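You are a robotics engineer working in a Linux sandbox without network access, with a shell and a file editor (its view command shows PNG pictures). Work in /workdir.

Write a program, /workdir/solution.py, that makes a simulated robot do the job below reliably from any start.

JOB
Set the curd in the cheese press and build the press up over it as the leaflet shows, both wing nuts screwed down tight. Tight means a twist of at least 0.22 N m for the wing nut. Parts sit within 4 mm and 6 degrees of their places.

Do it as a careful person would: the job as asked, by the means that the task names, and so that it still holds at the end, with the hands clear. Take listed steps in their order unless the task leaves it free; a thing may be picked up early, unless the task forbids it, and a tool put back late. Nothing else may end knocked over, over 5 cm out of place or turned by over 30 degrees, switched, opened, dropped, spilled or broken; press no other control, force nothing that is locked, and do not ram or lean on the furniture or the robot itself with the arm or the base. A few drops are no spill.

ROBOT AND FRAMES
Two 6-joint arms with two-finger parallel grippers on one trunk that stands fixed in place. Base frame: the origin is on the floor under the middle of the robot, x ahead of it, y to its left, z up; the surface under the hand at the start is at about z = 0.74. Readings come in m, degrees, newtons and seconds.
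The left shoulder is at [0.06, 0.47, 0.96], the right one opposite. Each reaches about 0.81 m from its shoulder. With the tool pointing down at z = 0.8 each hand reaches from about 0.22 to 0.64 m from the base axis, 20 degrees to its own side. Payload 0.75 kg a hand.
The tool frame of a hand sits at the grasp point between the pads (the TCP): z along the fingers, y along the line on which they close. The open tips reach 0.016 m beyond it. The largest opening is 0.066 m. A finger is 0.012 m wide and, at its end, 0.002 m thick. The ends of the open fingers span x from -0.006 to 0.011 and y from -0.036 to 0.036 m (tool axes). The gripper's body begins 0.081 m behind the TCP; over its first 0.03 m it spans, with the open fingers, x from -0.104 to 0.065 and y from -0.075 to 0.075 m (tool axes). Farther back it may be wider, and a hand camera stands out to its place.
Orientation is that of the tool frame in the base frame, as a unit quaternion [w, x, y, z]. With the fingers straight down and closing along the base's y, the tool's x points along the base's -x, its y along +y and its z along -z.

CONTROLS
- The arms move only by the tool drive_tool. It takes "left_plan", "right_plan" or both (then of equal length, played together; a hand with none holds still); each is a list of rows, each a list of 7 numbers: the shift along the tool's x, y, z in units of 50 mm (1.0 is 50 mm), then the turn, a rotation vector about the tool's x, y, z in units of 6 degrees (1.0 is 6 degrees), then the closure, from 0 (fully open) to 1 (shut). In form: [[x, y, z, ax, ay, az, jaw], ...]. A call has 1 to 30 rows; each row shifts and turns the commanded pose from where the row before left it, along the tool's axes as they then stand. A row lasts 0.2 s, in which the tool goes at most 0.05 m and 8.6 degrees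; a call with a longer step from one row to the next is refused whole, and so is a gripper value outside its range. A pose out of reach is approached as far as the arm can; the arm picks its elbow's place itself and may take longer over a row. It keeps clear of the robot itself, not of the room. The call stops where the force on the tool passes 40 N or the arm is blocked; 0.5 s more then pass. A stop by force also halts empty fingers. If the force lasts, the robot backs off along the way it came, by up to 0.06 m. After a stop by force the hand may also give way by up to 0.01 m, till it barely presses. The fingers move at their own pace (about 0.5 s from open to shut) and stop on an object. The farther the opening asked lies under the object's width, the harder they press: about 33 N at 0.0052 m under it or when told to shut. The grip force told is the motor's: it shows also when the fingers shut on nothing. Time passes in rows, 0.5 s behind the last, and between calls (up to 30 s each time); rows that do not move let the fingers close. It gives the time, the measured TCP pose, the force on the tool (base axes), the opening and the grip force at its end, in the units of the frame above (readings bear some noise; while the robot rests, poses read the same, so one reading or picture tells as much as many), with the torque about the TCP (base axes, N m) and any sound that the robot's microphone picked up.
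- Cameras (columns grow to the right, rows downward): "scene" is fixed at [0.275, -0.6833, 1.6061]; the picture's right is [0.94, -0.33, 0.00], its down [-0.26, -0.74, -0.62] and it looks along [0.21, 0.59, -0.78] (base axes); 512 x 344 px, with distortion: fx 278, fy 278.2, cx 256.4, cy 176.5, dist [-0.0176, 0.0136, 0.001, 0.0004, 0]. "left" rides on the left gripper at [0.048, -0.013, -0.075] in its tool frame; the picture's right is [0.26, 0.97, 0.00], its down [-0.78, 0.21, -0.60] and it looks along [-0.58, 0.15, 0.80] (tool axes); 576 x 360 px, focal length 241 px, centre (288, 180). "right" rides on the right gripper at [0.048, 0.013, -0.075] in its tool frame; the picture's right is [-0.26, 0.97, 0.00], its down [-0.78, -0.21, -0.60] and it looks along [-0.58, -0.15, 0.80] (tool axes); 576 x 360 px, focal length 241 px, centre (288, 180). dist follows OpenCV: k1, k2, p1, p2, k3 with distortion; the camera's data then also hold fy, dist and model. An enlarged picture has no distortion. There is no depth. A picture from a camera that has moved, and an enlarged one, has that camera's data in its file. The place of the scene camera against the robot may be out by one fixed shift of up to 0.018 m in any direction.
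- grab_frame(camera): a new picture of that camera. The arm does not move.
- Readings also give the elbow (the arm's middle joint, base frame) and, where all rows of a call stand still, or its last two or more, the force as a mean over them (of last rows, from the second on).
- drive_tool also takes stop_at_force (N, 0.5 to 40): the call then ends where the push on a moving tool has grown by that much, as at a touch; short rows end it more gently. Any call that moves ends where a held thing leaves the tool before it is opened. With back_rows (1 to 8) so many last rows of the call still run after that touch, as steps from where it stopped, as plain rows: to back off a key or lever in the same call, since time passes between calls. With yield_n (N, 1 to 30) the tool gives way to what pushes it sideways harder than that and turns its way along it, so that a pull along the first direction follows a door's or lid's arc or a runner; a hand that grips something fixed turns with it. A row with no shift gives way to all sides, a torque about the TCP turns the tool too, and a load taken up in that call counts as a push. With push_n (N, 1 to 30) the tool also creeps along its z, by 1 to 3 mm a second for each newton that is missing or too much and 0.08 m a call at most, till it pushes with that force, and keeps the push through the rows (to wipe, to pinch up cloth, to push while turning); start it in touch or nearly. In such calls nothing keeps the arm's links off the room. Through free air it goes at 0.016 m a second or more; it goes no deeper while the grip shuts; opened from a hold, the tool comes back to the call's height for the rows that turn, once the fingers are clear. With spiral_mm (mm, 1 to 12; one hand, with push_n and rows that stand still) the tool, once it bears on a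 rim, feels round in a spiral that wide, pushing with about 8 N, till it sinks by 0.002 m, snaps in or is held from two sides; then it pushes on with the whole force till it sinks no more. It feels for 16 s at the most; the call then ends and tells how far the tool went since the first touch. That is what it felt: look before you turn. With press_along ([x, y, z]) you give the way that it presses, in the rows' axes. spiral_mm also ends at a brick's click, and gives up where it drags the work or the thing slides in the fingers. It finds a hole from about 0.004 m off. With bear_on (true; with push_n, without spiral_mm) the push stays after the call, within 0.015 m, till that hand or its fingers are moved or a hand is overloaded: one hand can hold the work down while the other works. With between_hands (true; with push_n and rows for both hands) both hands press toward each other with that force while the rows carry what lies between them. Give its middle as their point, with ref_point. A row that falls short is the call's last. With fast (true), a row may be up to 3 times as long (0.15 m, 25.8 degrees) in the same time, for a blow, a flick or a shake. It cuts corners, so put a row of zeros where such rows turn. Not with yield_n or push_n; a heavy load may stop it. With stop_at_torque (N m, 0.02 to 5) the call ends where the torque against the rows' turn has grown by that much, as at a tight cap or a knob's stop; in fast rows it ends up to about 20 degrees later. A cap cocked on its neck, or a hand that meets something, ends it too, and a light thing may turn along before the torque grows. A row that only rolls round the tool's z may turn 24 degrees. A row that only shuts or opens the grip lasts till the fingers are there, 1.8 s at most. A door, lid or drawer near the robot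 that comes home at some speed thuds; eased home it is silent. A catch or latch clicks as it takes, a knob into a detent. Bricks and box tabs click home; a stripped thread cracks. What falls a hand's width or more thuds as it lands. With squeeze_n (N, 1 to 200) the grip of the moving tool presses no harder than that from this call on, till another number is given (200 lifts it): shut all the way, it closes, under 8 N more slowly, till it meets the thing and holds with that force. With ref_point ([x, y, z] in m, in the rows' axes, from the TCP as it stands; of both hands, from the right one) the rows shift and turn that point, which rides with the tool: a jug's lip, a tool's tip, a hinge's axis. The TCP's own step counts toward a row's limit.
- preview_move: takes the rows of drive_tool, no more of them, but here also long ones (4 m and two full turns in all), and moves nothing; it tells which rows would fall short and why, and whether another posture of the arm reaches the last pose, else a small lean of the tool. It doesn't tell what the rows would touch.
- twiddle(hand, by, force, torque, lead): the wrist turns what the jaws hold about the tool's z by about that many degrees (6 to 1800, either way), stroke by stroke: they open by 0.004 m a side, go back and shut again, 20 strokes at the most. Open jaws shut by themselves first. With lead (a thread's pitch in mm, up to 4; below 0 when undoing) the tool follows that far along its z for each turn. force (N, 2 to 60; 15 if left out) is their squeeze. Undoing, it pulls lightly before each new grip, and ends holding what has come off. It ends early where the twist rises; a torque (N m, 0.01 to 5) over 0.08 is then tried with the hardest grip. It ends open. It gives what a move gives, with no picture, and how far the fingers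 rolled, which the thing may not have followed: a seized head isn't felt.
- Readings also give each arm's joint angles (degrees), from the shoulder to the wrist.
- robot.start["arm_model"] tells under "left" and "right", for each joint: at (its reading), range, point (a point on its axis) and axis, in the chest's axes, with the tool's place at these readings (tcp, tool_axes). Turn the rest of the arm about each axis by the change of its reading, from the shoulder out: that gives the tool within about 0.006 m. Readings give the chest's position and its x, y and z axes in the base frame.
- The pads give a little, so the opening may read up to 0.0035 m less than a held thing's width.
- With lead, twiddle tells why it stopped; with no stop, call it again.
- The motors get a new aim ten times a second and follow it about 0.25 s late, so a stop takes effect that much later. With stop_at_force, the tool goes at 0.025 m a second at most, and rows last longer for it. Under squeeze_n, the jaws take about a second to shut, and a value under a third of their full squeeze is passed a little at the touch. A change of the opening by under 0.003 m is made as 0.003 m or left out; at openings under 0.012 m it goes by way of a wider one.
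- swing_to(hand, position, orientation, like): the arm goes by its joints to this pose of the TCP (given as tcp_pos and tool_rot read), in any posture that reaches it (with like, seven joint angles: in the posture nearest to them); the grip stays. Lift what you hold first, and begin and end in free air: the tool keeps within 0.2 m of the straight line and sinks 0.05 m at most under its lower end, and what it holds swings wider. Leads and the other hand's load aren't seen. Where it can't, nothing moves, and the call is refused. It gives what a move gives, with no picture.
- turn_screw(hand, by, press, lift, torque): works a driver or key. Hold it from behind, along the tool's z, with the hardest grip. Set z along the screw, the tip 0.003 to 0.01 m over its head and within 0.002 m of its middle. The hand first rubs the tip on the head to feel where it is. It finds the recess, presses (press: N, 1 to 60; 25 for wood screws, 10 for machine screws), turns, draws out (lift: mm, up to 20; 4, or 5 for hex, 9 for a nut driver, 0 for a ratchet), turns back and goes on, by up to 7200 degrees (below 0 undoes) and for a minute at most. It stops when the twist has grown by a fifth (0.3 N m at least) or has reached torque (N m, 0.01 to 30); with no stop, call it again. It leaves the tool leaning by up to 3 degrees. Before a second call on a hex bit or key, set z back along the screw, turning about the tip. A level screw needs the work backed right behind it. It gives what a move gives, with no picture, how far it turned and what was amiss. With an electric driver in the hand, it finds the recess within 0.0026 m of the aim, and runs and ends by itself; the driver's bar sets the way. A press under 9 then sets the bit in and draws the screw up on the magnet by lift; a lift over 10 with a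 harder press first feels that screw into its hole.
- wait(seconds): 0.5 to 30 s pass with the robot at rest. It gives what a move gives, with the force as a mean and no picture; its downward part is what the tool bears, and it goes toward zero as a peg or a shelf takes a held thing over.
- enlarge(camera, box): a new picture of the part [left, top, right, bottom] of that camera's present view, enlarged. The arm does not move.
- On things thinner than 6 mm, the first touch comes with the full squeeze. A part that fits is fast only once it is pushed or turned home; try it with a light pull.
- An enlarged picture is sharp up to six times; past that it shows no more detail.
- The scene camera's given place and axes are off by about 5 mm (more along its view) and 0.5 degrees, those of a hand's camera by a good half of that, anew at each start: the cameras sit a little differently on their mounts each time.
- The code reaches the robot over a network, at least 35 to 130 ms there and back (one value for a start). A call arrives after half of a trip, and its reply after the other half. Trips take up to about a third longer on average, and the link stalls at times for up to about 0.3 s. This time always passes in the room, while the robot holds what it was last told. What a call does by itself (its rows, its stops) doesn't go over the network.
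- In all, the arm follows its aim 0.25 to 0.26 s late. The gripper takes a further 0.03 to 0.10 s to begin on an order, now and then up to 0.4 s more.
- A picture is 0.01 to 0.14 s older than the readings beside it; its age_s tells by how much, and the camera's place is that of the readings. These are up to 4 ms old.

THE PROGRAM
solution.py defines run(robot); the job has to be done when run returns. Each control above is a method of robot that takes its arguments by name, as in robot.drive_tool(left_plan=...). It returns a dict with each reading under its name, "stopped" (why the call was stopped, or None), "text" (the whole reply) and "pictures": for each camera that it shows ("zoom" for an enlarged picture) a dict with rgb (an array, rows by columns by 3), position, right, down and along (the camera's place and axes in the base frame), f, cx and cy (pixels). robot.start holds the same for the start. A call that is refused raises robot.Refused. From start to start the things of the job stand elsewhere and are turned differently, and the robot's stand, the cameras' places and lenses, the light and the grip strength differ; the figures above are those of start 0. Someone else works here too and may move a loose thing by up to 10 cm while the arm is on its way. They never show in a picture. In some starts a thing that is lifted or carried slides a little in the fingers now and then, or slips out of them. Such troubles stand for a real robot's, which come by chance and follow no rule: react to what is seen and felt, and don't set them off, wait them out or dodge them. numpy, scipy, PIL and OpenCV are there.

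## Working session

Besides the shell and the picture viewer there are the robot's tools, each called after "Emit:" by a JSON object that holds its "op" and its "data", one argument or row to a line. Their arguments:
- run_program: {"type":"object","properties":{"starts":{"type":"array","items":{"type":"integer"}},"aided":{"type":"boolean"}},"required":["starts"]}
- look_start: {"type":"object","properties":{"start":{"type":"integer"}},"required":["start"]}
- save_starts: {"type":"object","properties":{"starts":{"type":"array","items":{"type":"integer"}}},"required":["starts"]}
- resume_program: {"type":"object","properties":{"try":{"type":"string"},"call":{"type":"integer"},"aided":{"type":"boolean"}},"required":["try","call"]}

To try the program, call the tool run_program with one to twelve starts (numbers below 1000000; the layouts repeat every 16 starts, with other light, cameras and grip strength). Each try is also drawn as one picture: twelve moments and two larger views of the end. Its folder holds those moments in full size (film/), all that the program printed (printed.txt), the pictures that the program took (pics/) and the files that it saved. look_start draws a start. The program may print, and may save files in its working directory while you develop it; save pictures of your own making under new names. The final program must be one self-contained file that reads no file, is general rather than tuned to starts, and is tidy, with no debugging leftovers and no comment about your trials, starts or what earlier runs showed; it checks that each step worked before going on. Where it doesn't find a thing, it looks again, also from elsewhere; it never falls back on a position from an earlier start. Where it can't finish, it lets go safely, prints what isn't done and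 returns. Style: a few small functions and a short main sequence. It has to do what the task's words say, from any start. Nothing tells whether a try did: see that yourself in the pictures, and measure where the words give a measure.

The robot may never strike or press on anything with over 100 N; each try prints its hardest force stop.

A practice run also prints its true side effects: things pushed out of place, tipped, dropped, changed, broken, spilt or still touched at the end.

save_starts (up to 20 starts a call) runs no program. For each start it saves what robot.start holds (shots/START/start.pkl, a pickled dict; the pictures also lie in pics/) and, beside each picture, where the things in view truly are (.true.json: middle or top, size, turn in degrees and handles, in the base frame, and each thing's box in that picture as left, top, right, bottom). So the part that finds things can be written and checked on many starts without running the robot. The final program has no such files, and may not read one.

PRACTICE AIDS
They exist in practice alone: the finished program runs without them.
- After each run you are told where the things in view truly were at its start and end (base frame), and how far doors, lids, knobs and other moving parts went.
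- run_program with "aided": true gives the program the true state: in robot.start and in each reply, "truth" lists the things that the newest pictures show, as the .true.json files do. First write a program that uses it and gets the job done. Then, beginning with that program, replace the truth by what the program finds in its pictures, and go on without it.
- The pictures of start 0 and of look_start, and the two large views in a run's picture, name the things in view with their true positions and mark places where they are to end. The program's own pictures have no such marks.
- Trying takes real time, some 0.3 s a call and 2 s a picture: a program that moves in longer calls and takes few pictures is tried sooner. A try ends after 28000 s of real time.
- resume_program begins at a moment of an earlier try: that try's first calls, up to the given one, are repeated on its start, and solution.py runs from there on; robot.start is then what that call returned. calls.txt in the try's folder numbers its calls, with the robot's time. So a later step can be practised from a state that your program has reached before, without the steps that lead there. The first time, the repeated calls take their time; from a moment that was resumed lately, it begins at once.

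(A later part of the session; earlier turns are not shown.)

```bash
cd /workdir && cat src/g_plan.py src/h_move.py
```

```text
# ---------------------------------------------------------------- the scene, and ways through it

STAND = Thing("stand", np.eye(4), [box((-400, 178), (-700, 700), (0, 835)), *(Tube(85, 835, 1000, at=(60, y)) for y in (-470, 470))])
BACK, LIFT, REGRIP = 0.05, 0.035, 3


def arm_balls(arm, angles, openings, load=None):
    """For some postures: middles and radii of balls that fill the hand, the forearm and the hand's load."""
    balls, poses = hand_balls(arm.side), links(arm.shoulder, angles)
    if load:
        points = apply(load[1], outer_points(load[0].kind))
        balls = np.r_[balls, np.c_[points, np.zeros((len(points), 2))]]
    hand = balls[:, :3] + np.reshape(openings, (-1, 1, 1)) * balls[:, 4:] * Y
    hand = hand @ np.swapaxes(poses[5][:, :3, :3], 1, 2) + poses[5][:, None, :3, 3]
    forearm = poses[2][:, None, :3, 3] - np.linspace(0, FOREARM, 7)[:, None] * poses[2][:, None, :3, 2]
    return np.concatenate([hand, forearm], 1), np.r_[balls[:, 3], [38 * MM] * 7]


def gaps(middles, radii, things):
    """For each set of balls, the least distance to the things and to the robot's stand (0.05 m at most)."""
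    gap = np.full(middles.shape[:-1], 0.05)
    for thing in [STAND, *things]:
        local = apply(inverse(thing.pose), middles)
        low, high = bounds(thing.solids)
        near = ((local > low - 0.09) & (local < high + 0.09)).all(-1)
        for solid in thing.solids if near.any() else ():
            gap[near] = np.minimum(gap[near], solid.distance(local[near]) - np.broadcast_to(radii, gap.shape)[near])
    return gap.min(-1)


def strain(angles):
    """How awkward postures are: 0 for easy ones, infinite for those that will not do."""
    _, shoulder, elbow, roll, pitch, spin = np.moveaxis(angles, -1, 0)
    room = np.stack([shoulder + 60, 79 - shoulder, elbow - 14, 155 - elbow, 110 - abs(roll), pitch - 12, 122 - pitch,
                     168 - abs(spin)], -1)
    return np.where(room.min(-1) > 0, (np.maximum(1 - room / 15, 0) ** 2).sum(-1) + (abs(roll) + abs(spin) / 3) / 300, np.inf)


def room(arm, angles, things):
    """For some postures: how far the arm and its load keep from the things and the arm's floor."""
    middles, radii = arm_balls(arm, angles, arm.opening, arm.load)
    things = without(things, arm.load and arm.load[0])
    return np.minimum(gaps(middles, radii, things), (middles[..., 2] - radii).min(-1) - arm.floor)


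def route(arm, goal, things, margin):
    """Corners (joint angles) of a way to the goal that keeps the margin wherever its ends allow, or None."""
    def clear(start, end):
        path = in_steps(arm.shoulder, [start, end], 0.012)
        away = length(links(arm.shoulder, path)[-1][:, None, :3, 3] - ends[:, :3, 3])
        return (room(arm, path, things) > np.minimum((room_at_ends - 3 * MM + 0.15 * away).min(1), margin)).all()

    ends = links(arm.shoulder, np.array([arm.angles, goal]))[-1]
    room_at_ends = room(arm, np.array([arm.angles, goal]), things)
    shifts = [*np.outer(np.arange(0.04, 0.33, 0.04), Z), *CHANCE.uniform((-0.15, -0.15, 0), (0.1, 0.15, 0.35), (40, 3))]
    stops = angles_for(arm.shoulder, np.array([arm.rest, *(shift(*by) @ end for end in ends for by in shifts)]))
    stops[:, 2] = np.maximum(stops[:, 2], 16)
    stops = np.r_[stops, (stops[0] + stops[1::3]) / 2]
    stops = np.r_[[arm.angles, goal], stops[np.isfinite(strain(stops)) & (room(arm, stops, things) > margin)]]
    costs, checked = length((stops[:, None] - stops) * [1, 1, 0.7, 0.3, 0.3, 0.1]) + 5, set()
    for _ in range(250):
        before, way = csgraph.dijkstra(costs, indices=0, return_predecessors=True)[1], [1]
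        while way[0] > 0:
            way.insert(0, before[way[0]])
        if way[0] < 0:
            break
        blocked = next((leg for leg in zip(way, way[1:]) if leg not in checked and not clear(*stops[list(leg)])), None)
        if blocked is None:
            return stops[way[1:]]
        checked.update(itertools.takewhile(lambda leg: leg != blocked, zip(way, way[1:])))
        costs[blocked] = np.inf
    return None


# ---------------------------------------------------------------- grips

# The tool's pose in a part's frame, the part's width between the fingers, the opening to come with, and a drawback.
Grip = collections.namedtuple("Grip", "pose width opening drawback")


def leaning(point, depth, width, most, drawback=0.0, frame=np.eye(4)):
    """Grips that shut along the frame's y on a point that lies depth behind the tips (mm), at leans up to the most."""
    return [Grip(shift(*np.array(point) * MM) @ frame @ turn(Y, 180 + lean) @ shift(-3.7 * MM, 0, (depth - 16) * MM),
                 width * MM, (width + 12) * MM, drawback + (lean / 45) ** 2) for lean in range(-most, most + 1, 10)]


GRIPS = {"dish": leaning((0, 68.2, 16), 8, 3.7, 50),
         "hoop": leaning((0, 47, 65), 9, 4, 50),
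         "follower": leaning((0, 0, 22), 6, 20, 40),
         "block": leaning((0, 0, 35), 9, 43, 60),
         "bar": [grip for x in (-50, -25, 0, 25, 50) for skew in (0, -10, 10)
                 for grip in leaning((x, 0, 10.5), 6, 34, 10 if skew else 50, abs(x) / 100 + abs(skew) / 5, turn(X, skew))],
         "spring": leaning((0, 0, 28), 7, 18, 90),
         "washer": [*leaning((0, 0, 1.5), 4, 26, 60), *leaning((0, 0, 1.5), 1.5, 26, 30, 1.5)],
         "nut": [*leaning((0, 0, 15.5), 4, 41, 140), *leaning((0, 0, 15.5), 1.5, 41, 140, 2),
                 *(grip for spin in (90, -90) for grip in leaning((5.5, 0, 5.5), 3.5, 11, 50, 2, turn(Y, 90) @ turn(Z, spin)))]}


SPRING_FLIP = shift(0, 0, 40 * MM) @ turn(X, 180)


def look_alikes(kind, pose):
    """The poses in which a part fills the same space. On its way down a rod, a nut may be turned any way."""
    fixed = kind == "bar" or kind == "nut" and pose[2, 3] < TABLE + 0.19
    spins = [turn(Z, angle) for angle in range(0, 360, 180 if fixed else 15)]
    flips = [np.eye(4)] + [SPRING_FLIP] * (kind == "spring")
    return np.array([pose @ flip @ spin for flip in flips for spin in spins])


def tool_costs(arm, tools, openings, back, rise, things):
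    """How awkward tool poses are, if the hand needs room to come from back along its axis and to go up by rise."""
    angles = angles_for(arm.shoulder, np.array([tools, *(tools @ shift(0, 0, -back * part) for part in (0.5, 1)),
                                                *(shift(0, 0, rise * part) @ tools for part in (0.5, 1))]))
    costs = strain(angles).max(0) + np.where((np.ptp(angles, axis=0).max(-1) < 70) & (abs(tools[..., 2, 1]) < 0.6), 0, np.inf)
    fit = np.isfinite(costs)
    if fit.any():
        middles, radii = arm_balls(arm, angles[:, fit].reshape(-1, 6), np.tile(np.broadcast_to(openings, fit.shape)[fit], len(angles)))
        gap = gaps(middles, radii, things).reshape(len(angles), -1).min(0)
        above = (middles[..., 2] - radii).min(-1)[:len(gap)] - TABLE
        costs[fit] += np.where((gap > 0.5 * MM) & (above > -1.5 * MM), 2 * np.exp(-abs(gap) / (5 * MM)), np.inf)
        costs[fit] += np.maximum(1 - above / MM, 0) + 5 * tools[fit][:, 2, 1] ** 2
    return costs


def holding_costs(arm, kind, pose, back, rise, things, grips):
    """For each grip and each way to hold a part with it at the pose: how awkward that is, and the tool's pose."""
    tools = look_alikes(kind, pose) @ np.array([grip.pose for grip in grips])[:, None]
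    return tool_costs(arm, tools, [[grip.opening] for grip in grips], back, rise, things), tools


def resting_places(kind, things):
    """Poses on free spots of the table, where a part can be gripped anew."""
    spots = np.array(list(itertools.product(np.arange(0.24, 0.58, 0.02), np.arange(-0.5, 0.51, 0.02), [TABLE])))
    stances = [turn(Z, yaw) for yaw in range(0, 180, 30 if kind in ("bar", "nut") else 180)]
    stances += [lying(kind, yaw) for yaw in range(0, 360, 45) if kind in ("nut", "spring")]
    places = []
    for stance in stances:
        points = spots[:, None] + apply(stance, outer_points(kind)[::1 + len(outer_points(kind)) // 40])
        free = spots[(gaps(points, 0, things) > 25 * MM) & (points[..., 0].min(1) > 0.22)]
        for home in [(0.3, 0), (0.36, -0.3), (0.36, 0.3), (0.3, 0), (0.3, 0), (0.5, -0.45)] * (1 if len(stances) > 1 else 3):
            if len(free):
                places.append(shift(*free[length(free[:, :2] - home).argmin()]) @ stance)
                free = free[length(free[:, :2] - places[-1][:2, 3]) > 0.06]
    return places


def lift_for(thing, things):
    """How far a part has to go straight up to be free of the press."""
    rises, press = np.arange(LIFT, 0.2, 0.01), [other for other in without(things, thing) if other.fitted]
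    return rises[np.argmax(gaps(apply(thing.pose, outer_points(thing.kind)) + rises[:, None, None] * Z, 0, press) > 0.015)]


def costs_at(arms, kind, pose, back, rise, things):
    """For each arm and grip: how awkward it is to hold a part at the pose."""
    return np.concatenate([holding_costs(arm, kind, pose, back, rise, things, GRIPS[kind])[0].min(1) for arm in arms])


def next_move(arms, thing, goal, rise, things):
    """The first of the easiest moves that bring a part to the goal: the arm, its grip and the stopover, if there is one."""
    kind, grips, others = thing.kind, GRIPS[thing.kind], without(things, thing)
    drawbacks = np.tile([grip.drawback for grip in grips], len(arms))
    askew = np.tile([np.inf if abs(grip.pose[2, 1]) > 0.01 else 0 for grip in grips], len(arms))
    first = costs_at(arms, kind, thing.pose, BACK, lift_for(thing, things), things)
    places, costs = [goal], [costs_at(arms, kind, goal, 0, rise, others) + askew]
    if (first + drawbacks + costs[0]).min() > REGRIP + 2:
        places += resting_places(kind, others)
        costs += [costs_at(arms, kind, pose, BACK, LIFT, others) for pose in places[1:]]
    costs, to_go = np.array(costs), np.r_[0, np.full(len(places) - 1, np.inf)]
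    for _ in range(3):
        to_go[1:] = (costs[1:] + drawbacks + (costs + to_go[:, None]).min(0)).min(1) + REGRIP
    totals = first + drawbacks + costs + to_go[:, None]
    if not np.isfinite(totals.min()):
        return None
    place, choice = np.unravel_index(totals.argmin(), totals.shape)
    return arms[choice // len(grips)], grips[choice % len(grips)], places[place] if place else None


# ---------------------------------------------------------------- moving and looking

class Bench:
    """The arms and all that is known to stand on the table."""

    def __init__(self, robot):
        self.robot, self.arms, self.things, self.base = robot, [Arm(robot, side) for side in SHOULDERS], [], None

    def other(self, arm):
        return self.arms[1 - self.arms.index(arm)]

    def around(self, arm):
        return self.things + self.other(arm).body()

    def all(self, kind):
        return [thing for thing in self.things if thing.kind == kind]

    def keep_above(self, height):
        """Has the arms travel above whatever may stand unseen, up to this height over the table."""
        for arm in self.arms:
            arm.floor = TABLE + height

    def move_press(self, pose):
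        """Notes a new pose of the base, and so of all that is fitted to it."""
        motion = on_table(pose) @ inverse(self.base.pose)
        for thing in self.things:
            if thing.fitted:
                thing.pose = motion @ thing.pose


def on_table(pose):
    return shift(*place_of(pose)[:2], TABLE) @ turn(Z, heading(pose))


def travel(bench, arm, poses):
    """Takes the tool to the first of the poses that has a clear way, the slower the narrower that is. Gives that pose."""
    for pose, margin in itertools.product(poses, (0.03, 0.017, 0.009)):
        way = route(arm, angles_for(arm.shoulder, pose), bench.around(arm), margin)
        if way is not None:
            if not arm.drive(np.repeat(way, 2, axis=0), 1.2 * margin):
                raise Trouble(f"the {arm.side} arm was stopped on its way")
            return pose
    raise Trouble(f"the {arm.side} arm found no clear way")


def raise_hand(arm, rise):
    arm.drive(angles_for(arm.shoulder, np.array([shift(0, 0, part) @ arm.pose for part in np.linspace(0, rise, 6)[1:]])), 0.02)


def park(bench, arm):
    if length(place_of(arm.rest - arm.pose)) > 0.03:
        travel(bench, arm, [arm.rest])


def go(bench, arm, poses):
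    """Travels when the other arm has made room."""
    park(bench, bench.other(arm))
    return travel(bench, arm, poses)


def vantages(arm, points, things, distances, slopes, count):
    """Tool poses, unlike each other, from which the camera sees most of the points past the things.
    It looks down on them from within the given distances and slopes (degrees)."""
    tries = 4000
    slope, compass = np.radians(CHANCE.uniform((slopes[0], 0), (slopes[1], 360), (tries, 2))).T
    along = -np.c_[np.cos(slope) * np.cos(compass), np.cos(slope) * np.sin(compass), np.sin(slope)]
    right, away = unit(np.cross(along, CHANCE.normal(size=(tries, 3)))), CHANCE.uniform(*distances, tries)
    cameras = np.tile(np.eye(4), (tries, 1, 1))
    cameras[:, :3] = np.stack([right, np.cross(along, right), along, points.mean(0) - along * away[:, None]], -1)
    tools = cameras @ inverse(camera_mount(arm.side) @ turn(X, 14))
    angles = angles_for(arm.shoulder, tools)
    costs, chosen = strain(angles) + 2 * away + np.maximum(abs(angles[:, 0]) - 50, 0) / 15, []
    fit = np.flatnonzero(np.isfinite(costs))
    if len(fit):
        covered = screened(things, np.tile(points, (len(fit), 1)), np.repeat(cameras[fit, :3, 3], len(points), 0), MM)
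        costs[fit] += np.where(room(arm, angles[fit], things) > 0.04, 6 * covered.reshape(len(fit), -1).mean(1), np.inf)
    while len(chosen) < count and np.isfinite(costs.min()):
        chosen.append(costs.argmin())
        costs += np.exp(-length((angles - angles[chosen[-1]]) / 120) ** 2) + 4 * np.exp(-2 * length(along - along[chosen[-1]]) ** 2)
    return tools[chosen]


def nearest_arm(bench, point):
    return min(bench.arms, key=lambda arm: length(arm.shoulder - point))


def look(bench, arm, points):
    """An enlarged view of the points."""
    view = arm.view(points)
    view.screens += [STAND, *bench.around(arm)]
    return view


def views_of(bench, *things, margin=0.02):
    """Close views of each of the things from two sides. The first of them is seen best."""
    first, views = things[0], []
    arm, near = nearest_arm(bench, place_of(first.pose)), 0.16 + 0.5 * length(np.subtract(*bounds(first.solids)))
    tools = vantages(arm, points_on(first), without(bench.around(arm), first), (near, near + 0.25), (35, 85), 6)
    for side in (1, 0):
        go(bench, arm, tools[side::2])
        views += [look(bench, arm, corners_of(thing, margin)) for thing in things[::-1]]
    return views


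def locate(thing, guesses, views, spread):
    """The match and the pose of a thing that lies within about the spread of one of the guesses."""
    solids, views, fits = thing.solids, [view.of(thing) for view in views], []
    for guess in guesses:
        radius = 2 * length(spread[:3]).max() * views[-1].focal / length(place_of(guess) - views[-1].eye)
        starts = [pose for _, pose in slide(solids, guess, views[-1], max(radius, 6), 3)] + [guess]
        fits += [refine(solids, pose, views, spread, guess, (12, 8, 6, 4, 3, 2, 2))[0] for pose in starts]
    return best([(match(solids, pose, views), pose) for pose in fits])[0]


# ---------------------------------------------------------------- taking and setting down

def tools_for(bench, arm, thing, pose, back, rise, grip):
    """The easiest tool poses that have a part in the grip at the pose."""
    around = bench.things if pose is thing.pose else without(bench.things, thing)
    (costs,), (tools,) = holding_costs(arm, thing.kind, pose, back, rise, around, [grip])
    return tools[np.argsort(costs)[:min(np.isfinite(costs).sum(), 5)]]


def present_grip(arm):
    return Grip(inverse(arm.load[1]), arm.opening, arm.opening + 0.013, 0)


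def carry(bench, arm, pose, depth, rise):
    """Brings the load to rise above a pose or a look-alike of it, in which it can go on down by the depth. Gives that pose."""
    thing, held = arm.load
    tools = tools_for(bench, arm, thing, shift(0, 0, -depth) @ pose, 0, depth + rise, present_grip(arm))
    pose = shift(0, 0, -rise) @ go(bench, arm, shift(0, 0, depth + rise) @ tools) @ held
    if pose[2, 2] < -0.9:
        pose, thing.pose, arm.load = pose @ SPRING_FLIP, thing.pose @ SPRING_FLIP, (thing, held @ SPRING_FLIP)
    if look_at_load(bench, arm, 1.5, (0, -10, 10)) < 0.25:
        raise Trouble(f"the {thing.kind} is not to be seen in the hand")
    return pose


def take(bench, arm, thing, grip):
    """Grips a part, after a last look at it, and lifts it."""
    lift = lift_for(thing, bench.things)
    tools = tools_for(bench, arm, thing, thing.pose, BACK, lift, grip)
    arm.grip(grip.opening)
    tool = go(bench, arm, tools @ shift(0, 0, -BACK)) @ shift(0, 0, BACK)
    for back in (0.02, 0.012):
        score, pose = locate(thing, [thing.pose], [look(bench, arm, corners_of(thing, 0.012))], spread_of(3, 0.7, 0.5, 4))
        if score < 0.35:
            raise lost(thing)
        if thing.kind not in ("bar", "nut"):
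            pose = pose @ turn(Z, -step_between(np.eye(4), inverse(thing.pose) @ pose)[5])
        tool, thing.pose = pose @ inverse(thing.pose) @ tool, pose
        arm.settle(tool @ shift(0, 0, -back), 1.5 * MM)
    arm.glide([tool], 0.006, learn=0)
    off = step_between(np.eye(4), inverse(tool) @ arm.pose) * [1, 0, 1, 0, 1, 0]
    arm.grip(0, squeeze_n=200)
    if abs(arm.opening - grip.width + 1.5 * MM) > 3.5 * MM:
        let_go(arm, grip.opening, LIFT)
        raise lost(thing, "was missed by the fingers")
    arm.load = thing, inverse(grip.pose @ nudged(np.eye(4), off))
    arm.glide([shift(0, 0, lift + 0.005) @ tool])


def let_go(arm, opening, rise):
    arm.load = None
    arm.grip(opening)
    raise_hand(arm, rise)


def set_down(bench, arm, pose):
    """Puts the load on the table."""
    thing, pose = arm.load[0], carry(bench, arm, pose, 0, LIFT)
    arm.settle(shift(0, 0, 6 * MM) @ pose @ inverse(arm.load[1]), 1.5 * MM)
    arm.glide([pose @ inverse(arm.load[1])], 0.003, learn=0)
    let_go(arm, present_grip(arm).opening, LIFT)
    thing.pose = pose


def look_at_load(bench, arm, slip, swings=(0,)):
    """Measures how the part has slid (by about slip, in mm) or swung between the fingers. Gives its match."""
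    thing, axes, pads = arm.load[0], arm.pose[:3, :3], arm.pose @ shift(0.0037, 0, 0.012)
    shifts, spins = axes * [slip, slip / 3, slip] * MM, axes * [0.6 * slip, 5, 0.6 * slip]
    spread = np.block([[shifts, np.cross(np.radians(spins.T), place_of(thing.pose - pads)).T], [0 * spins, spins]])
    guesses = [pads @ turn(Y, swing) @ inverse(pads) @ thing.pose for swing in swings]
    score, pose = locate(thing, guesses, [look(bench, arm, corners_of(thing, 0.008))], spread)
    if score > 0.25:
        thing.pose, arm.load = pose, (thing, inverse(arm.pose) @ pose)
    return score
```

```bash
cd /workdir && cat src/h_survey.py src/i_fit.py
```

```text
# ---------------------------------------------------------------- finding the things

COUNTS = {"board": 1, "dish": 1, "hoop": 1, "follower": 1, "bar": 2, "block": 1, "washer": 2, "spring": 2, "nut": 2}
LEAST_MATCH = collections.defaultdict(lambda: 0.5, base=0.35, leaflet=0.33, board=0.35, spring=0.38, nut=0.36)
SUPPORTS = (0, 8, 16, PLATE_TOP)
TABLE_TOP = np.array([(0.14, -0.64), (0.9, 0.64)])
TILES = np.array([(x, y, TABLE) for y in np.arange(-0.5, 0.51, 0.2) for x in (0.28, 0.46, 0.63)])
TILE = np.array(list(itertools.product((-0.15, 0, 0.15), (-0.15, 0, 0.15), [0.03])))
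PARTS_HEIGHT, TALLEST, ATTEMPTS = 0.08, 0.27, 8


def may_rest(thing, things):
    """Whether the thing is clear of the others, and lies on the table or on one of them."""
    points = apply(thing.pose, outer_points(thing.kind))
    underside = points[points[:, 2] < points[:, 2].min() + 3 * MM]
    underside = np.r_[underside, [underside.mean(0)]] - 3 * MM * Z
    borne = underside[:, 2].min() < TABLE + MM or gaps(underside, 0, things) < MM
    return borne and gaps(points, 0, things) > -3.5 * MM and abs(points[:, 1]).max() < TABLE_TOP[1, 1] - 0.01


def pick_out(mosaic, kind, things, count):
    """What may be things of the kind, beside the known ones, with their matches: the best first."""
    heights = SUPPORTS if kind in COUNTS and kind != "board" else [0]
    poses = [pose for height in heights for pose in mosaic.candidates(SHAPES[kind], shift(0, 0, height * MM) @ stances(kind), 150)]
    guesses, found = (Thing(kind, pose) for _, pose in best(poses, len(poses))), []
    for thing in itertools.islice((guess for guess in guesses if may_rest(guess, things)), count):
        views = sorted(mosaic.views, key=lambda view: view.shows(points_on(thing)).sum())[-4:]
        score, thing.pose = locate(thing, [thing.pose], views, spread_of(mosaic.pitch / MM, 1, 3, 5))
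        found.append((score, thing))
    return best(found, count)


def examine(bench, thing):
    """Measures a thing from close up, and searches round it in case it lies otherwise. Tells whether it is there."""
    size = length(np.subtract(*bounds(thing.solids)))
    others = [other for other in without(bench.things, thing) if not (thing.fitted and other.fitted)]
    views = [view.of(thing) for view in views_of(bench, thing, margin=0.02 + 0.05 * size)]
    mosaic = Mosaic(views, corners_of(thing, 0.04 + 0.2 * size), max(1.2 * MM, size / 150))
    fits = [(score, other.pose) for score, other in pick_out(mosaic, thing.kind, others, 5)]
    score, pose = best([locate(thing, [thing.pose], views, spread_of(4, 2, 5, 6)), *fits])[0]
    if score < LEAST_MATCH[thing.kind]:
        return False
    if thing is bench.base:
        bench.move_press(pose if abs(step_between(thing.pose, pose)[5]) < 90 else pose @ turn(Z, 180))
    else:
        thing.pose = pose
    return True


def overviews(bench):
    """Views of the whole table: the scene camera's, then the hands' from high above."""
    picture = bench.robot.grab_frame(camera="scene")["pictures"]["scene"]
    camera, points = np.eye(4), np.array(list(itertools.product((0.25, 0.5, 0.8), (-0.5, 0, 0.3), [TABLE + 0.1])))
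    camera[:3] = np.transpose([picture[name] for name in ("right", "down", "along", "position")])
    view = enlarged(bench.robot, "scene", camera, picture["f"], np.array(picture["rgb"].shape[1::-1]), points)
    view.screens = [STAND, *bench.arms[0].body(), *bench.arms[1].body()]
    yield view
    for arm in 3 * bench.arms:
        go(bench, arm, vantages(arm, points, [], (0.45, 0.7), (40, 85), 3))
        yield look(bench, arm, points)


def spot_leaflet(view):
    """The score and the pose with which the four sides of the leaflet's face best suit a view."""
    face = SHAPES["leaflet"][0].corners[[0, 3, 5, 2]]
    points = np.linspace(face, np.roll(face, 1, 0), 18, axis=1)
    spots = np.array(list(itertools.product(np.arange(0.45, 0.95, 0.008), np.arange(-0.6, 0.6, 0.008), [TABLE])))
    seen = view.shows(view.eye + 0.9 * view.ray(np.stack(np.meshgrid(*map(np.arange, view.size)), -1)), 4).astype(np.float32)
    fits, blur = [], 0.005 * view.focal / length(view.eye - spots.mean(0))
    for stance in (turn(Z, yaw) for yaw in range(-120, -59, 2)):
        pixels = view.project(spots[:, None, None] + apply(stance, points))
        scores = view.agreement(pixels, unit(pixels[:, :, -1:] - pixels[:, :, :1])[..., ::-1] * [1, -1], blur) * sample(seen, pixels)
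        scores = np.sqrt(np.maximum(scores.mean(-1), 0)).mean(-1) ** 2
        fits.append((scores.max(), shift(*spots[scores.argmax()]) @ stance))
    return best(fits)[0]


def find_tall_things(bench):
    """Finds the press's base and the leaflet."""
    for view in overviews(bench):
        bases = [(score, thing.pose) for score, thing in pick_out(Mosaic([view], TABLE_TOP, 5 * MM), "base", [], 12)]
        for kind, fits in (("base", bases), ("leaflet", [spot_leaflet(view)])):
            if not bench.all(kind):
                bench.things += [Thing(kind, on_table(pose)) for score, pose in fits[:1] if score > LEAST_MATCH[kind]]
        if len(bench.things) == 2:
            bench.base = bench.all("base")[0]
            bench.base.fitted = True
            bench.all("leaflet")[0].pose[0, 3] -= 0.025
            return
    raise Trouble("the press's base or the leaflet is not to be found")


def measure_leaflet(bench):
    """Measures the leaflet from close up. Till then it is taken to stand somewhat nearer than it seemed."""
    leaflet = bench.all("leaflet")[0]
    views = [view.of(leaflet) for view in views_of(bench, leaflet, margin=0.06)]
    score, pose = best(map(spot_leaflet, views))[0]
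    if score > LEAST_MATCH["leaflet"] and length(place_of(pose - leaflet.pose)) < 0.1:
        leaflet.pose = on_table(locate(leaflet, [pose], views, spread_of(5, 0.1, 0.01, 1))[1])


def missing(bench):
    return [kind for kind, count in COUNTS.items() if len(bench.all(kind)) < count]


def tile_view(bench, spot):
    arm = nearest_arm(bench, spot)
    go(bench, arm, vantages(arm, spot + TILE, bench.around(arm), (0.3, 0.45), (50, 90), 3))
    return look(bench, arm, spot + TILE)


def survey(bench, *rounds):
    """Looks at rounds of spots on the table until all parts are found, and confirms each find from close up."""
    views, refuted = [], []
    bench.keep_above(PARTS_HEIGHT)
    for spots in filter(len, rounds):
        if not missing(bench):
            break
        views += [tile_view(bench, spot) for spot in spots]
        mosaic = Mosaic(views, TABLE_TOP, 2 * MM)
        for kind in missing(bench):
            fits = [thing for score, thing in pick_out(mosaic, kind, bench.things, 14) if score > 0.75 * LEAST_MATCH[kind]]
            for thing in fits[:6]:
                spot = points_on(thing).mean(0)
                tried = any(kind == other and length(spot - place) < 0.015 for other, place in refuted)
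                if kind in missing(bench) and not tried and may_rest(thing, bench.things):
                    if examine(bench, thing) and may_rest(thing, bench.things):
                        bench.things.append(thing)
                        for view in views:
                            view.screens.append(thing)
                    else:
                        refuted.append((kind, spot))
    if missing(bench):
        raise Trouble(f"a {missing(bench)[0]} is not to be found")
    bench.keep_above(0)


def measure_arm(bench, arm):
    """Calibrates an arm and its camera on its own fingers and on the press's base."""
    base, count = bench.base, 0
    for opening in (0.04, 0.05, 0.066):
        arm.grip(opening)
        view = arm.view(apply(arm.pose, np.array(list(itertools.product((-15, 15), (-50, 50), (-10, 30)))) * MM))
        score, pose, knowledge = sight_fingers(view, arm.pose, arm.opening)
        if score > 0.35:
            note_sighting(arm, view, pose, knowledge, False)
    for tool in vantages(arm, points_on(base), bench.around(arm), (0.27, 0.45), (35, 85), 16):
        if count < 10:
            go(bench, arm, [tool, arm.pose])
            view = look(bench, arm, corners_of(base, 0.04 if count < 2 else 0.01)).of(base)
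            score, pose, knowledge = sight_base(view, base.pose, 7 if count < 3 else 3)
            if score > 0.48:
                note_sighting(arm, view, pose, knowledge, True)
                base.pose, count = calibrate([other for other in bench.arms if other.sightings], base.pose), count + 1
    if count < 5:
        raise Trouble(f"the {arm.side} camera does not find the base")


# ---------------------------------------------------------------- building the press

# A part's place on the base (mm): along the rods' line, the height of its foot, how much higher that may be,
# and the height at which it meets its guide. The rods thicken at the ledge, where parts may catch.
Step = collections.namedtuple("Step", "kind x foot slack entry guide")
STEPS = [Step("dish", 0, 26, 3, 35, "base"), Step("hoop", 0, 30, 2.5, 35, "dish"), Step("follower", 0, 78, 4, 105, "hoop"),
         Step("block", 0, 92, 4, 110, "follower"), Step("bar", 0, 137, 8, ROD_TOP, "base"),
         *(Step("spring", x, 155, 8, ROD_TOP, "base") for x in (ROD_X, -ROD_X)), Step("bar", 0, 195, 6, ROD_TOP, "base"),
         *(Step("washer", x, 213, 6, ROD_TOP, "base") for x in (ROD_X, -ROD_X)),
         *(Step("nut", x, 223, 4, ROD_TOP, "base") for x in (ROD_X, -ROD_X))]
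HOVER, PECK, LEDGE = 20, 7, 206
LEEWAY = np.array([1.5 * MM, 1.5 * MM, 0, 0, 0, 0.8])


def at_height(bench, step, height):
    """The part's pose on its way to its place, with its foot at the height (mm)."""
    spot = apply(bench.all(step.guide)[0].pose, step.x * MM * X)
    return shift(*spot[:2], TABLE + height * MM) @ turn(Z, heading(bench.base.pose))


def safely_in(step):
    """The height (mm) from which a part finds its place by itself."""
    return max(step.foot, min(step.entry, LEDGE) - PECK)


def foot_height(thing):
    """How high (mm) the highest point of an upright part's foot is."""
    low, high = bounds(thing.solids)
    middle = (low + high) / 2
    return (apply(thing.pose, middle)[2] - middle[2] + length(thing.pose[2, :2] * high[:2]) - TABLE) / MM


def peepholes(bench, arm, points):
    """Tool poses near the present one from which the camera looks down on the points past the load, the best first."""
    (thing, held), across = arm.load, (0, -0.02, 0.02, -0.04, 0.04, -0.07, 0.07)
    poses = np.array([shift(*by) @ arm.pose for by in itertools.product(across, across, (0, 0.02, 0.045))])
    angles = angles_for(arm.shoulder, poses)
    costs = 0.2 * strain(angles) + np.where(room(arm, angles, bench.things) > 0.01, 0, np.inf)
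    costs += 6 * length(poses[:, :3, 3] - place_of(arm.pose))
    for index, pose in enumerate(poses):
        camera = pose @ camera_mount(arm.side)
        eye, local = place_of(camera), apply(inverse(camera), points)
        seen = (abs(FOCAL * local[:, :2]) < 0.45 * FRAME * local[:, 2:]).all(1)
        seen &= ~hidden(thing.solids, pose @ held, points, eye, 3 * MM) & ~hidden(fingers(arm.opening), pose, points, eye, 3 * MM)
        costs[index] -= 3 * seen.mean() + unit(eye - points.mean(0))[2]
    return poses[np.argsort(costs)[:min(np.isfinite(costs).sum(), 3)]]


def find_mouth(bench, arm, step):
    """Brings the load over its guide and looks at that. Gives the part's pose where it is to meet the guide."""
    thing, guide = arm.load[0], bench.all(step.guide)[0]
    mouth = carry(bench, arm, at_height(bench, step, step.entry), (step.entry - safely_in(step)) * MM, HOVER * MM)
    points = apply(guide.pose, outer_points(guide.kind))
    points = points[gaps(points[:, None], 0, [Thing(thing.kind, mouth)]) < 0.022]
    points = points[gaps(points[:, None], 0, without(without(bench.things, guide), thing)) > 0]
    go(bench, arm, peepholes(bench, arm, points))
    view = look(bench, arm, np.r_[points + 8 * MM, points - 8 * MM])
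    score, pose = locate(guide, [guide.pose], [view], spread_of(2, 0.5, 0.01, 0.01 if step.x else 0.3))
    if score < 0.25:
        raise Trouble(f"the {guide.kind} is not where it was")
    mouth = pose @ inverse(guide.pose) @ mouth
    go(bench, arm, [shift(0, 0, HOVER * MM) @ mouth @ inverse(arm.load[1])])
    look_at_load(bench, arm, 1)
    return mouth


def seat(bench, arm, step, mouth):
    """Works the load down its guide, pecking where it catches, as far as the hand has room."""
    def tool_at(height):
        return nudged(shift(0, 0, (height - step.entry) * MM) @ mouth, lead + stray) @ inverse(arm.load[1])

    thing, lead, height = arm.load[0], np.zeros(6), step.entry + 4
    for peck in range(30):
        stray = CHANCE.normal(0, min(0.07 * peck, 0.6) * LEEWAY)
        if height > step.entry:
            arm.settle(tool_at(height))
        else:
            arm.glide([tool_at(height)], 0.003, learn=0)
        target = height
        while height < target + PECK - 2:
            target = max(min(height, step.entry) - PECK, step.foot - 3)
            if height < safely_in(step) + 3 and np.isinf(tool_costs(arm, tool_at(target)[None], present_grip(arm).opening, 0, 0, without(bench.things, thing))):
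                return
            if not arm.glide([tool_at(target)], 0.003, learn=0):
                raise Trouble(f"the {thing.kind} is stuck")
            look_at_load(bench, arm, 0.5)
            height, off = foot_height(thing), step_between(mouth, thing.pose) * (LEEWAY > 0)
            if height < step.foot + step.slack + 0.1 * peck:
                return
            if height < step.entry - 4:
                mouth = nudged(mouth, off - np.clip(off, -LEEWAY, LEEWAY))
        lead, height = np.clip(lead - 0.4 * (off - stray), -LEEWAY, LEEWAY), height + 4
    raise Trouble(f"the {thing.kind} did not go in")


def sight_on_press(bench, thing, guesses):
    """Measures the press anew, and a part on it."""
    views, before = views_of(bench, thing, bench.base), bench.base.pose
    score, pose = locate(bench.base, [before], views[::2], spread_of(3, 1, 0.01, 1.5))
    if score < 0.25:
        raise Trouble("the base is not where it was")
    score, seen = locate(thing, pose @ inverse(before) @ guesses, views[1::2], spread_of(1.5, 2, 2, 6))
    bench.move_press(pose)
    if score < 0.3:
        raise lost(thing, "is not to be seen on the press")
    thing.pose = on_table(pose) @ inverse(pose) @ seen


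def check_seat(bench, thing, step):
    """Makes sure that a part that has been let go sits in its place."""
    heights = np.r_[np.arange(step.foot, foot_height(thing) + 5, 8), foot_height(thing)]
    over = at_height(bench, step, 0) @ turn(Z, heading(thing.pose) - heading(bench.base.pose))
    thing.pose = shift(0, 0, step.foot * MM) @ over
    sight_on_press(bench, thing, np.array([shift(0, 0, height * MM) @ over for height in heights]))
    off = place_of(thing.pose - at_height(bench, step, step.foot))
    if foot_height(thing) > step.foot + step.slack + 0.5 or length(off[:2]) > 4 * MM:
        raise Trouble(f"the {thing.kind} does not sit in its place")
    thing.pose = shift(*off[:2], step.foot * MM) @ at_height(bench, step, 0) @ turn(Z, heading(thing.pose) - heading(bench.base.pose))
    thing.fitted = True


def plan_step(bench, step):
    """The part to take for a step, the arm and the grip for it, and where to put it first; None if into its place."""
    goal, across = at_height(bench, step, safely_in(step)), at_height(bench, step._replace(x=-step.x), safely_in(step))
    loose = [thing for thing in bench.all(step.kind) if not thing.fitted]
    for thing in sorted(loose, key=lambda thing: length(place_of(thing.pose - goal)) - 0.9 * length(place_of(thing.pose - across))):
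        move = next_move(bench.arms, thing, goal, (step.entry - safely_in(step) + HOVER) * MM, bench.things)
        if move:
            return thing, *move
    raise Trouble(f"no hand can take a {step.kind} to its place")


def fit_part(bench, step):
    """Takes a part to its place on the press, by way of the table if the grip has to change."""
    for _ in range(5):
        thing, arm, grip, stopover = plan_step(bench, step)
        take(bench, arm, thing, grip)
        if stopover is None:
            mouth = find_mouth(bench, arm, step)
            try:
                seat(bench, arm, step, mouth)
            except Trouble:
                if arm.load:
                    raise
            thing.lost = False
            let_go(arm, grip.opening, max(step.entry + HOVER - foot_height(thing), HOVER) * MM)
            return check_seat(bench, thing, step)
        set_down(bench, arm, stopover)
        if not examine(bench, thing):
            raise lost(thing)
    raise Trouble(f"the {step.kind} does not come to lie so that it can be taken to its place")
```

```bash
cd /workdir && cat src/j_nuts.py src/z_main.py tools/dbg.py tools/dev.py tools/build.py tools/lg.sh tools/ed.py
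```

```text
# ---------------------------------------------------------------- screwing the nuts down

# The half-open fingers push the wings round like a pin spanner. The twist read includes up to 0.2 N m of friction.
SPANNER, CLEAR_OF_WINGS, WING_LEAD, STROKE_END, TWIST_READ = 0.024, 0.056, 31, 120, 0.7


def bearing(arm, point):
    x, y, _ = point - arm.shoulder
    return math.degrees(math.atan2(y, x))


def spanner_pose(arm, foot, lean, spin):
    """The tool's pose with its fingertips on either side of a nut's hub."""
    return (shift(*foot + 16 * MM * Z) @ turn(Z, bearing(arm, foot)) @ turn(Y, 180 - lean) @ turn(Z, spin)
            @ shift(-2.7 * MM, 0, -7 * MM))


def spanner_arm(arms, foot):
    """The arm that reaches a nut with the least lean, and that lean; None if none does."""
    for lean, arm in itertools.product((0, 4, 8, 12, 15), arms):
        if angles_for(arm.shoulder, spanner_pose(arm, foot, lean, 0))[2] > 28:
            return arm, lean
    return None


def look_at_nut(bench, arm, nut):
    view = look(bench, arm, corners_of(nut, 0.01)).of(bench.base)
    score, pose = locate(nut, [nut.pose @ turn(Z, angle) for angle in (0, -15, 15)], [view], spread_of(1, 1.5, 0.3, 8))
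    if score < 0.3:
        raise Trouble("a nut is not to be seen on its rod")
    nut.pose = shift(*place_of(pose)) @ turn(Z, heading(pose))


def twist_home(arm):
    """Leans on the wings a little harder each time. Tells whether the nut stood the whole twist."""
    for lead in (1, 1.3, 1.6, 1.6, 1.9, 1.9, 2.2, 2.2):
        arm.drive([arm.angles + [0, 0, 0, 0, 0, lead]], 0.02, learn=0)
        if arm.torque[2] > TWIST_READ:
            return True
    return False


def stroke(arm, nut, lean):
    """Turns a nut by up to half a turn. Tells whether it has come tight."""
    foot = place_of(nut.pose)
    start = (bearing(arm, foot) - heading(nut.pose) - 70 + 160) % 180 - 160
    poses = np.array([spanner_pose(arm, foot, lean, spin) for spin in np.linspace(start, STROKE_END, 16)])
    arm.drive(angles_for(arm.shoulder, poses[:1]), 0.03)
    arm.settle(poses[0], 1.2 * MM)
    arm.grip(SPANNER)
    tight = not arm.glide(poses[1:], learn=0, stop_at_torque=0.15) and twist_home(arm)
    nut.pose = shift(*foot) @ turn(Z, bearing(arm, foot) - arm.angles[5] - WING_LEAD)
    arm.drive([arm.angles - [0, 0, 0, 0, 0, 12]], 0.02, learn=0)
    arm.grip(CLEAR_OF_WINGS)
    return tight


def screw_down(bench, nut):
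    """Turns a nut until it is tight."""
    sight_on_press(bench, nut, np.array([nut.pose @ turn(Z, angle) for angle in range(0, 180, 20)]))
    reach = spanner_arm(bench.arms, place_of(nut.pose))
    if not reach:
        raise Trouble("a nut is out of reach")
    arm, lean = reach
    arm.grip(CLEAR_OF_WINGS)
    go(bench, arm, [shift(0, 0, 0.03) @ spanner_pose(arm, place_of(nut.pose), lean, spin) for spin in (0, -90, 90)])
    look_at_nut(bench, arm, nut)
    for _ in range(30):
        tight = stroke(arm, nut, lean)
        look_at_nut(bench, arm, nut)
        if tight and foot_height(nut) < 219:
            return raise_hand(arm, LIFT)
    raise Trouble("a nut did not go down tight")


# ---------------------------------------------------------------- the job

def put_aside(bench, arm):
    """Frees a hand: what it holds goes onto the table, and it withdraws."""
    if arm.load:
        thing = arm.load[0]
        raise_hand(arm, lift_for(thing, bench.things))
        for pose in resting_places(thing.kind, without(bench.things, thing)):
            if len(tools_for(bench, arm, thing, pose, 0, LIFT, present_grip(arm))):
                set_down(bench, arm, pose)
                thing.lost = not examine(bench, thing)
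                return
        raise Trouble(f"there is no room to put the {thing.kind} down")
    if length(place_of(arm.rest - arm.pose)) > 0.03:
        raise_hand(arm, max(min(TABLE + TALLEST + 0.04 - place_of(arm.pose)[2], 0.1), 0))


def recover(bench):
    """Frees the hands, measures the press again and looks for the parts that have gone astray, nearby first."""
    for arm in bench.arms:
        put_aside(bench, arm)
    spots = [place_of(thing.pose) * [1, 1, 0] + TABLE * Z for thing in bench.things if thing.lost and not thing.fitted]
    bench.things = [thing for thing in bench.things if thing.fitted or not thing.lost]
    bench.keep_above(PARTS_HEIGHT)
    if not examine(bench, bench.base):
        raise Trouble("the base is not where it was")
    nearby = [tile for tile in TILES if any(length(tile - spot) < 0.2 for spot in spots)]
    survey(bench, 2 * spots, nearby, TILES, TILES)


def persist(bench, action, *arguments):
    """Does something, and after each mishap takes stock and tries again."""
    for attempt in range(ATTEMPTS):
        try:
            if attempt:
                recover(bench)
            return action(bench, *arguments)
        except Trouble:
            if attempt == ATTEMPTS - 1:
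                raise


def take_stock(bench):
    """Measures the arms and finds everything on the table."""
    bench.keep_above(TALLEST)
    for arm in bench.arms:
        raise_hand(arm, max(TABLE + TALLEST + 0.05 - place_of(arm.pose)[2], 0))
    for arm in bench.arms:
        park(bench, arm)
    find_tall_things(bench)
    bench.keep_above(PARTS_HEIGHT)
    for arm in bench.arms:
        measure_arm(bench, arm)
    measure_leaflet(bench)
    persist(bench, survey, TILES, TILES)


def run(robot):
    bench, doing = Bench(robot), "finding the parts"
    try:
        take_stock(bench)
        for step in STEPS:
            doing = f"fitting a {step.kind}"
            persist(bench, fit_part, step)
        doing = "screwing the nuts down"
        for nut in 2 * bench.all("nut"):
            persist(bench, screw_down, nut)
    except (Trouble, robot.Refused) as trouble:
        print(f"Not done from {doing} on: {trouble}.")
    for arm in bench.arms:
        try:
            put_aside(bench, arm)
            park(bench, arm)
        except (Trouble, robot.Refused) as trouble:
            print(f"The {arm.side} hand could not withdraw: {trouble}.")
# development only: logs by wrapping
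import pickle,time,os,traceback
np.set_printoptions(precision=2,suppress=True,linewidth=200)
N=[0]; U=np.array([1e3,1e3,1e3,1,1,1]); CALLS=[0]; LAST={}; G=globals()
_print=print
def print(*a):
    with open('log.txt','a') as f: _print(*a,file=f)
def overlay(view,items,name):
    im=np.clip(view.colours,0,255).astype(np.uint8).copy()
    for k,(solids,pose) in enumerate(items):
        for u in view.outline(solids,pose,5)[1]:
            x,y=int(round(u[0])),int(round(u[1]))
            if 0<=y<im.shape[0] and 0<=x<im.shape[1]: im[y,x]=[(0,255,0),(255,0,255),(0,255,255)][k%3]
    N[0]+=1; cv2.imwrite('o%04d_%s.jpg'%(N[0],name),im[:,:,::-1],[1,88]); return N[0]
def wrap(f):
    inner=G[f.__name__[1:]]; G[f.__name__[1:]]=lambda *a,**k:f(inner,*a,**k)
QUIET=[0]
@wrap
def _locate(f,thing,guesses,views,spread):
    r=f(thing,guesses,views,spread)
    if not QUIET[0]:
        for v in views[-2:]: n=overlay(v.of(thing),[(thing.solids,r[1])],thing.kind)
        print('  o%d'%n,thing.kind,'match %.2f'%r[0],'step',step_between(guesses[0],r[1])*U,'call',CALLS[0])
    return r
@wrap
def _pick_out(f,mosaic,kind,things,count):
    QUIET[0]+=1; r=f(mosaic,kind,things,count); QUIET[0]-=1
    print('  o0 picked',kind,['%.2f(%.0f,%.0f,%.0f)'%(s,*(place_of(t.pose)-TABLE*Z)*1e3) for s,t in r[:5]]); return r
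@wrap
def _examine(f,bench,thing):
    p=thing.pose; r=f(bench,thing); print('  examined',thing.kind,r,where(thing),'moved',(place_of(thing.pose-p)*1e3).round(),'call',CALLS[0]); return r
def where(t): return '%s tilt %.0f yaw %.0f'%(((place_of(t.pose)-TABLE*Z)*1e3).round(),tilt(t.pose),heading(t.pose))
@wrap
def _plan_step(f,bench,step):
    t,arm,g,stop=r=f(bench,step); print('PLAN',step.kind,where(t),arm.side,'lean',round(180-tilt(g.pose)),(place_of(g.pose)*1e3).round(),'final' if stop is None else 'via %s'%place_of(stop),'call',CALLS[0]); return r
@wrap
def _look_at_load(f,bench,arm,slip,swings=(0,)):
    s=f(bench,arm,slip,swings)
    if slip==.5: t=arm.load[0]; print('  sink %.1f'%foot_height(t),(step_between(LAST['mouth'],t.pose)*U)[[0,1,3,4,5]],'F',arm.force,'m %.2f'%s,'o%d'%N[0],'call',CALLS[0])
    return s
@wrap
def _find_mouth(f,bench,arm,step):
    m=LAST['mouth']=f(bench,arm,step); print('  mouth',place_of(m-at_height(bench,step,step.entry))*1e3,'q',arm.angles.round()); checkpoint(bench,'mouth',step=STEPS.index(step),mouth=m); return m
@wrap
def _check_seat(f,bench,thing,step):
    try: f(bench,thing,step)
    finally: report(bench.robot)
@wrap
def _sight_on_press(f,bench,thing,guesses):
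    f(bench,thing,guesses); print('  sighted',thing.kind,'foot %.1f'%foot_height(thing),(apply(inverse(bench.base.pose),place_of(thing.pose))*1e3).round(1),'tilt %.1f'%tilt(thing.pose),'o%d'%N[0])
@wrap
def _persist(f,bench,action,*a):
    if action is G['fit_part']: checkpoint(bench,'step',step=STEPS.index(a[0]))
    if action is G['screw_down']: checkpoint(bench,'step',step=12)
    return f(bench,action,*a)
@wrap
def _stroke(f,arm,nut,lean):
    h=heading(nut.pose); z=foot_height(nut); r=f(arm,nut,lean); print('  stroke',arm.side,lean,'from z %.1f yaw %.0f'%(z,h),r,'F',arm.force,'call',CALLS[0]); return r
@wrap
def _twist_home(f,arm):
    q=arm.angles[5]; r=f(arm); print('  twist',r,arm.torque,'went %.1f'%(arm.angles[5]-q)); return r
@wrap
def _measure_arm(f,bench,arm):
    f(bench,arm); print('calibrated',arm.side,len(arm.sightings),where(bench.base),arm.flaws[:6],'call',CALLS[0])
@wrap
def _find_tall_things(f,bench):
    f(bench); print('tall',[(t.kind,where(t)) for t in bench.things],'call',CALLS[0])
@wrap
def _survey(f,bench,*r):
    try: f(bench,*r)
    finally: compare(bench)
def compare(bench):
    T=bench.robot.truth
    if not T: return print('SURVEY',[(t.kind,where(t)) for t in bench.things if not t.fitted])
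    b=[u for u in T if 'base' in u['name']]; d=(np.array(b[0]['centre'])-place_of(bench.base.pose))*[1,1,0] if b else 0; out=[]
    for t in bench.things:
        c=apply(t.pose,np.mean(bounds(t.solids),0))+d; e=[length((c-u['centre'])[:2])*1e3 for u in T if u['name'].split()[-1]==t.kind]
        if not t.fitted: out.append('%s %s'%(t.kind,'%.0f'%min(e) if e else '?'))
    print('SURVEY errors',', '.join(out),'call',CALLS[0],'t %.0f'%(time.time()-T0))
T0=time.time()
_init=Trouble.__init__
def _new(s,*a): _init(s,*a); print('TROUBLE',*a,'call',CALLS[0],'in',[f.name for f in traceback.extract_stack()[:-1] if f.name[0] not in '_<'][-4:])
Trouble.__init__=_new
class Spy:
    def __init__(s,r): s.r=r; s.start=r.start; s.Refused=r.Refused; s.truth=r.start.get('truth')
    def __getattr__(s,n):
        def f(*a,**k):
            CALLS[0]+=1; o=getattr(s.r,n)(*a,**k); LAST['reply']=o
            if o.get('truth') and n=='grab_frame': s.truth=o['truth']
            if o.get('stopped'): print('  STOPPED call',CALLS[0],o['stopped'][:90])
            for w in('thud','click','crack','sound','heard'):
                if w in o['text'] : print('  SOUND call',CALLS[0],[l for l in o['text'].splitlines() if w in l][:1]); break
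            return o
        return f
def report(robot,base_name='press base'):
    if not robot.truth: return
    robot.grab_frame(camera='scene'); T=robot.truth; b=[t for t in T if t['name']==base_name]
    if not b: return
    b=b[0]; B=shift(*b['centre'][:2],TABLE)@turn(Z,b['yaw'])
    on=sorted([t for t in T if t is not b and (abs(apply(inverse(B),t['centre'])[:2])<[.13,.085]).all()],key=lambda t:t['foot_top_z'][0])
    print('  TRUTH',b['centre'][:2],b['yaw'],*['%s%s/%s'%(t['name'].split()[-1],(apply(inverse(B),[*t['centre'][:2],t['foot_top_z'][0]])*1e3).round().astype(int).tolist(),t['tilt']) for t in on[-3:]],'t %.0f'%(time.time()-T0))
def checkpoint(bench,tag,**extra):
    arms=[{k:v for k,v in a.__dict__.items() if k not in('robot','reply','load')}|dict(load=a.load and (bench.things.index(a.load[0]),a.load[1])) for a in bench.arms]
    pickle.dump(dict(call=CALLS[0],arms=arms,things=[{k:v for k,v in t.__dict__.items() if k!='solids'} for t in bench.things],extra=extra),open('ck%04d_%s%s.pkl'%(CALLS[0],tag,extra.get('step','')),'wb'))
def restore(bench,c):
    CALLS[0]=c['call']
    for d in c['things']: t=Thing(d['kind'],d['pose']); t.__dict__.update(d); bench.things.append(t)
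    bench.base=bench.all('base')[0]
    for a,d in zip(bench.arms,c['arms']): a.__dict__.update(d); a.load=d['load'] and (bench.things[d['load'][0]],d['load'][1])
    return c['extra']
@wrap
def _take_stock(f,bench):
    if not CHECKPOINT: return f(bench)
    import base64; k=restore(bench,pickle.loads(base64.b64decode(CHECKPOINT)))['step']; LAST['skip']=STEPS[:k]
@wrap
def _fit_part(f,bench,step):
    if step not in LAST.get('skip',()): f(bench,step)
@wrap
def _run(f,robot):
    robot=Spy(robot)
    try: f(robot)
    except Exception: print(traceback.format_exc()); raise
    report(robot); print('END',CALLS,'t %.0f'%(time.time()-T0))
import sys,pickle,json,glob,time
sys.path.insert(0,'/workdir/tools')
from mont import mont
import os
def load(*names):
    g=sys._getframe(1).f_globals
    for f in sorted(glob.glob('/workdir/src/*.py')):
        if not names or os.path.basename(f)[0] in names: exec(compile(open(f).read(),f,'exec'),g)
    g['np'].set_printoptions(precision=4,suppress=True,linewidth=200)
import numpy as np, cv2
def campose(pic):
    T=np.eye(4); M=np.array([pic['right'],pic['down'],pic['along']]).T; U,_,V=np.linalg.svd(M); T[:3,:3]=U@V; T[:3,3]=pic['position']; return T
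def draw(view,items,scale=1,crop=None):
    im=np.clip(view.colours,0,255).astype(np.uint8).copy()
    if scale!=1: im=cv2.resize(im,None,fx=scale,fy=scale,interpolation=cv2.INTER_CUBIC)
    for k,(solids,pose) in enumerate(items):
        _,px,_=view.outline(solids,pose,4/scale)
        for u in (px+0.5)*scale-0.5:
            x,y=int(round(u[0])),int(round(u[1]))
            if 0<=y<im.shape[0] and 0<=x<im.shape[1]: im[y,x]=[(0,255,0),(0,255,255),(255,0,255),(255,255,0)][k%4]
    return im
import functools
@functools.cache
def picmap(run):
    calls=[int(l.split()[0]) for l in open(f'/workdir/runs/{run}/calls.txt') if 'enlarge' in l]
    files=sorted(glob.glob(f'/workdir/runs/{run}/pics/*_zoom.png'),key=lambda f:int(os.path.basename(f).split('_')[0])); return dict(zip(calls[::-1],files[::-1]))
def picture(run,call):
    f=picmap(run)[call]; p=json.load(open(f[:-3]+'json')); p['rgb']=cv2.imread(f)[:,:,::-1]; return p
def bench_of(G,path):
    c=pickle.load(open(path,'rb'))
    class R: start=pickle.load(open('/workdir/shots/0/start.pkl','rb'))
    b=G['Bench'](R)
    for d in c['things']: t=G['Thing'](d['kind'],d['pose']); t.__dict__.update(d); b.things.append(t)
    b.base=b.all('base')[0]
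    for a,d in zip(b.arms,c['arms']): a.__dict__.update(d); a.load=d['load'] and (b.things[d['load'][0]],d['load'][1])
    return b,c
U=np.array([1e3,1e3,1e3,1,1,1])
import glob,sys,base64
args=[a for a in sys.argv[1:] if not a.endswith('.pkl')]; cks=[a for a in sys.argv[1:] if a.endswith('.pkl')]
src=''.join(open(f).read() for f in sorted(glob.glob('/workdir/src/*.py')))
for f in args: src+='\n\n'+open(f).read()
if args: src+='\nCHECKPOINT=%r\n'%(base64.b64encode(open(cks[0],'rb').read()) if cks else None)
open('/workdir/solution.py','w').write(src); compile(src,'solution.py','exec'); print(len(src.splitlines()),'lines')
#!/bin/bash
# lg.sh RUN [FROM] [HIDE]: log from the first line that matches, without overlays
f=/workdir/runs/$1/log.txt
awk "/${2:-.}/{f=1} f" $f | grep -v -E "${3:-^  o[0-9]+ }" | sed -e 's/drive_tool stopped//' -e 's/  */ /g' | cut -c1-230
def edit(p,*pairs):
    p='/workdir/'+p; s=open(p).read()
    for a,b in pairs:
        assert a in s,(p,a); s=s.replace(a,b)
    open(p,'w').write(s)
def between(p,a,b,new):
    p='/workdir/'+p; s=open(p).read(); i=s.index(a); j=s.index(b,i+1) if b else len(s); open(p,'w').write(s[:i]+new+s[j:])
```

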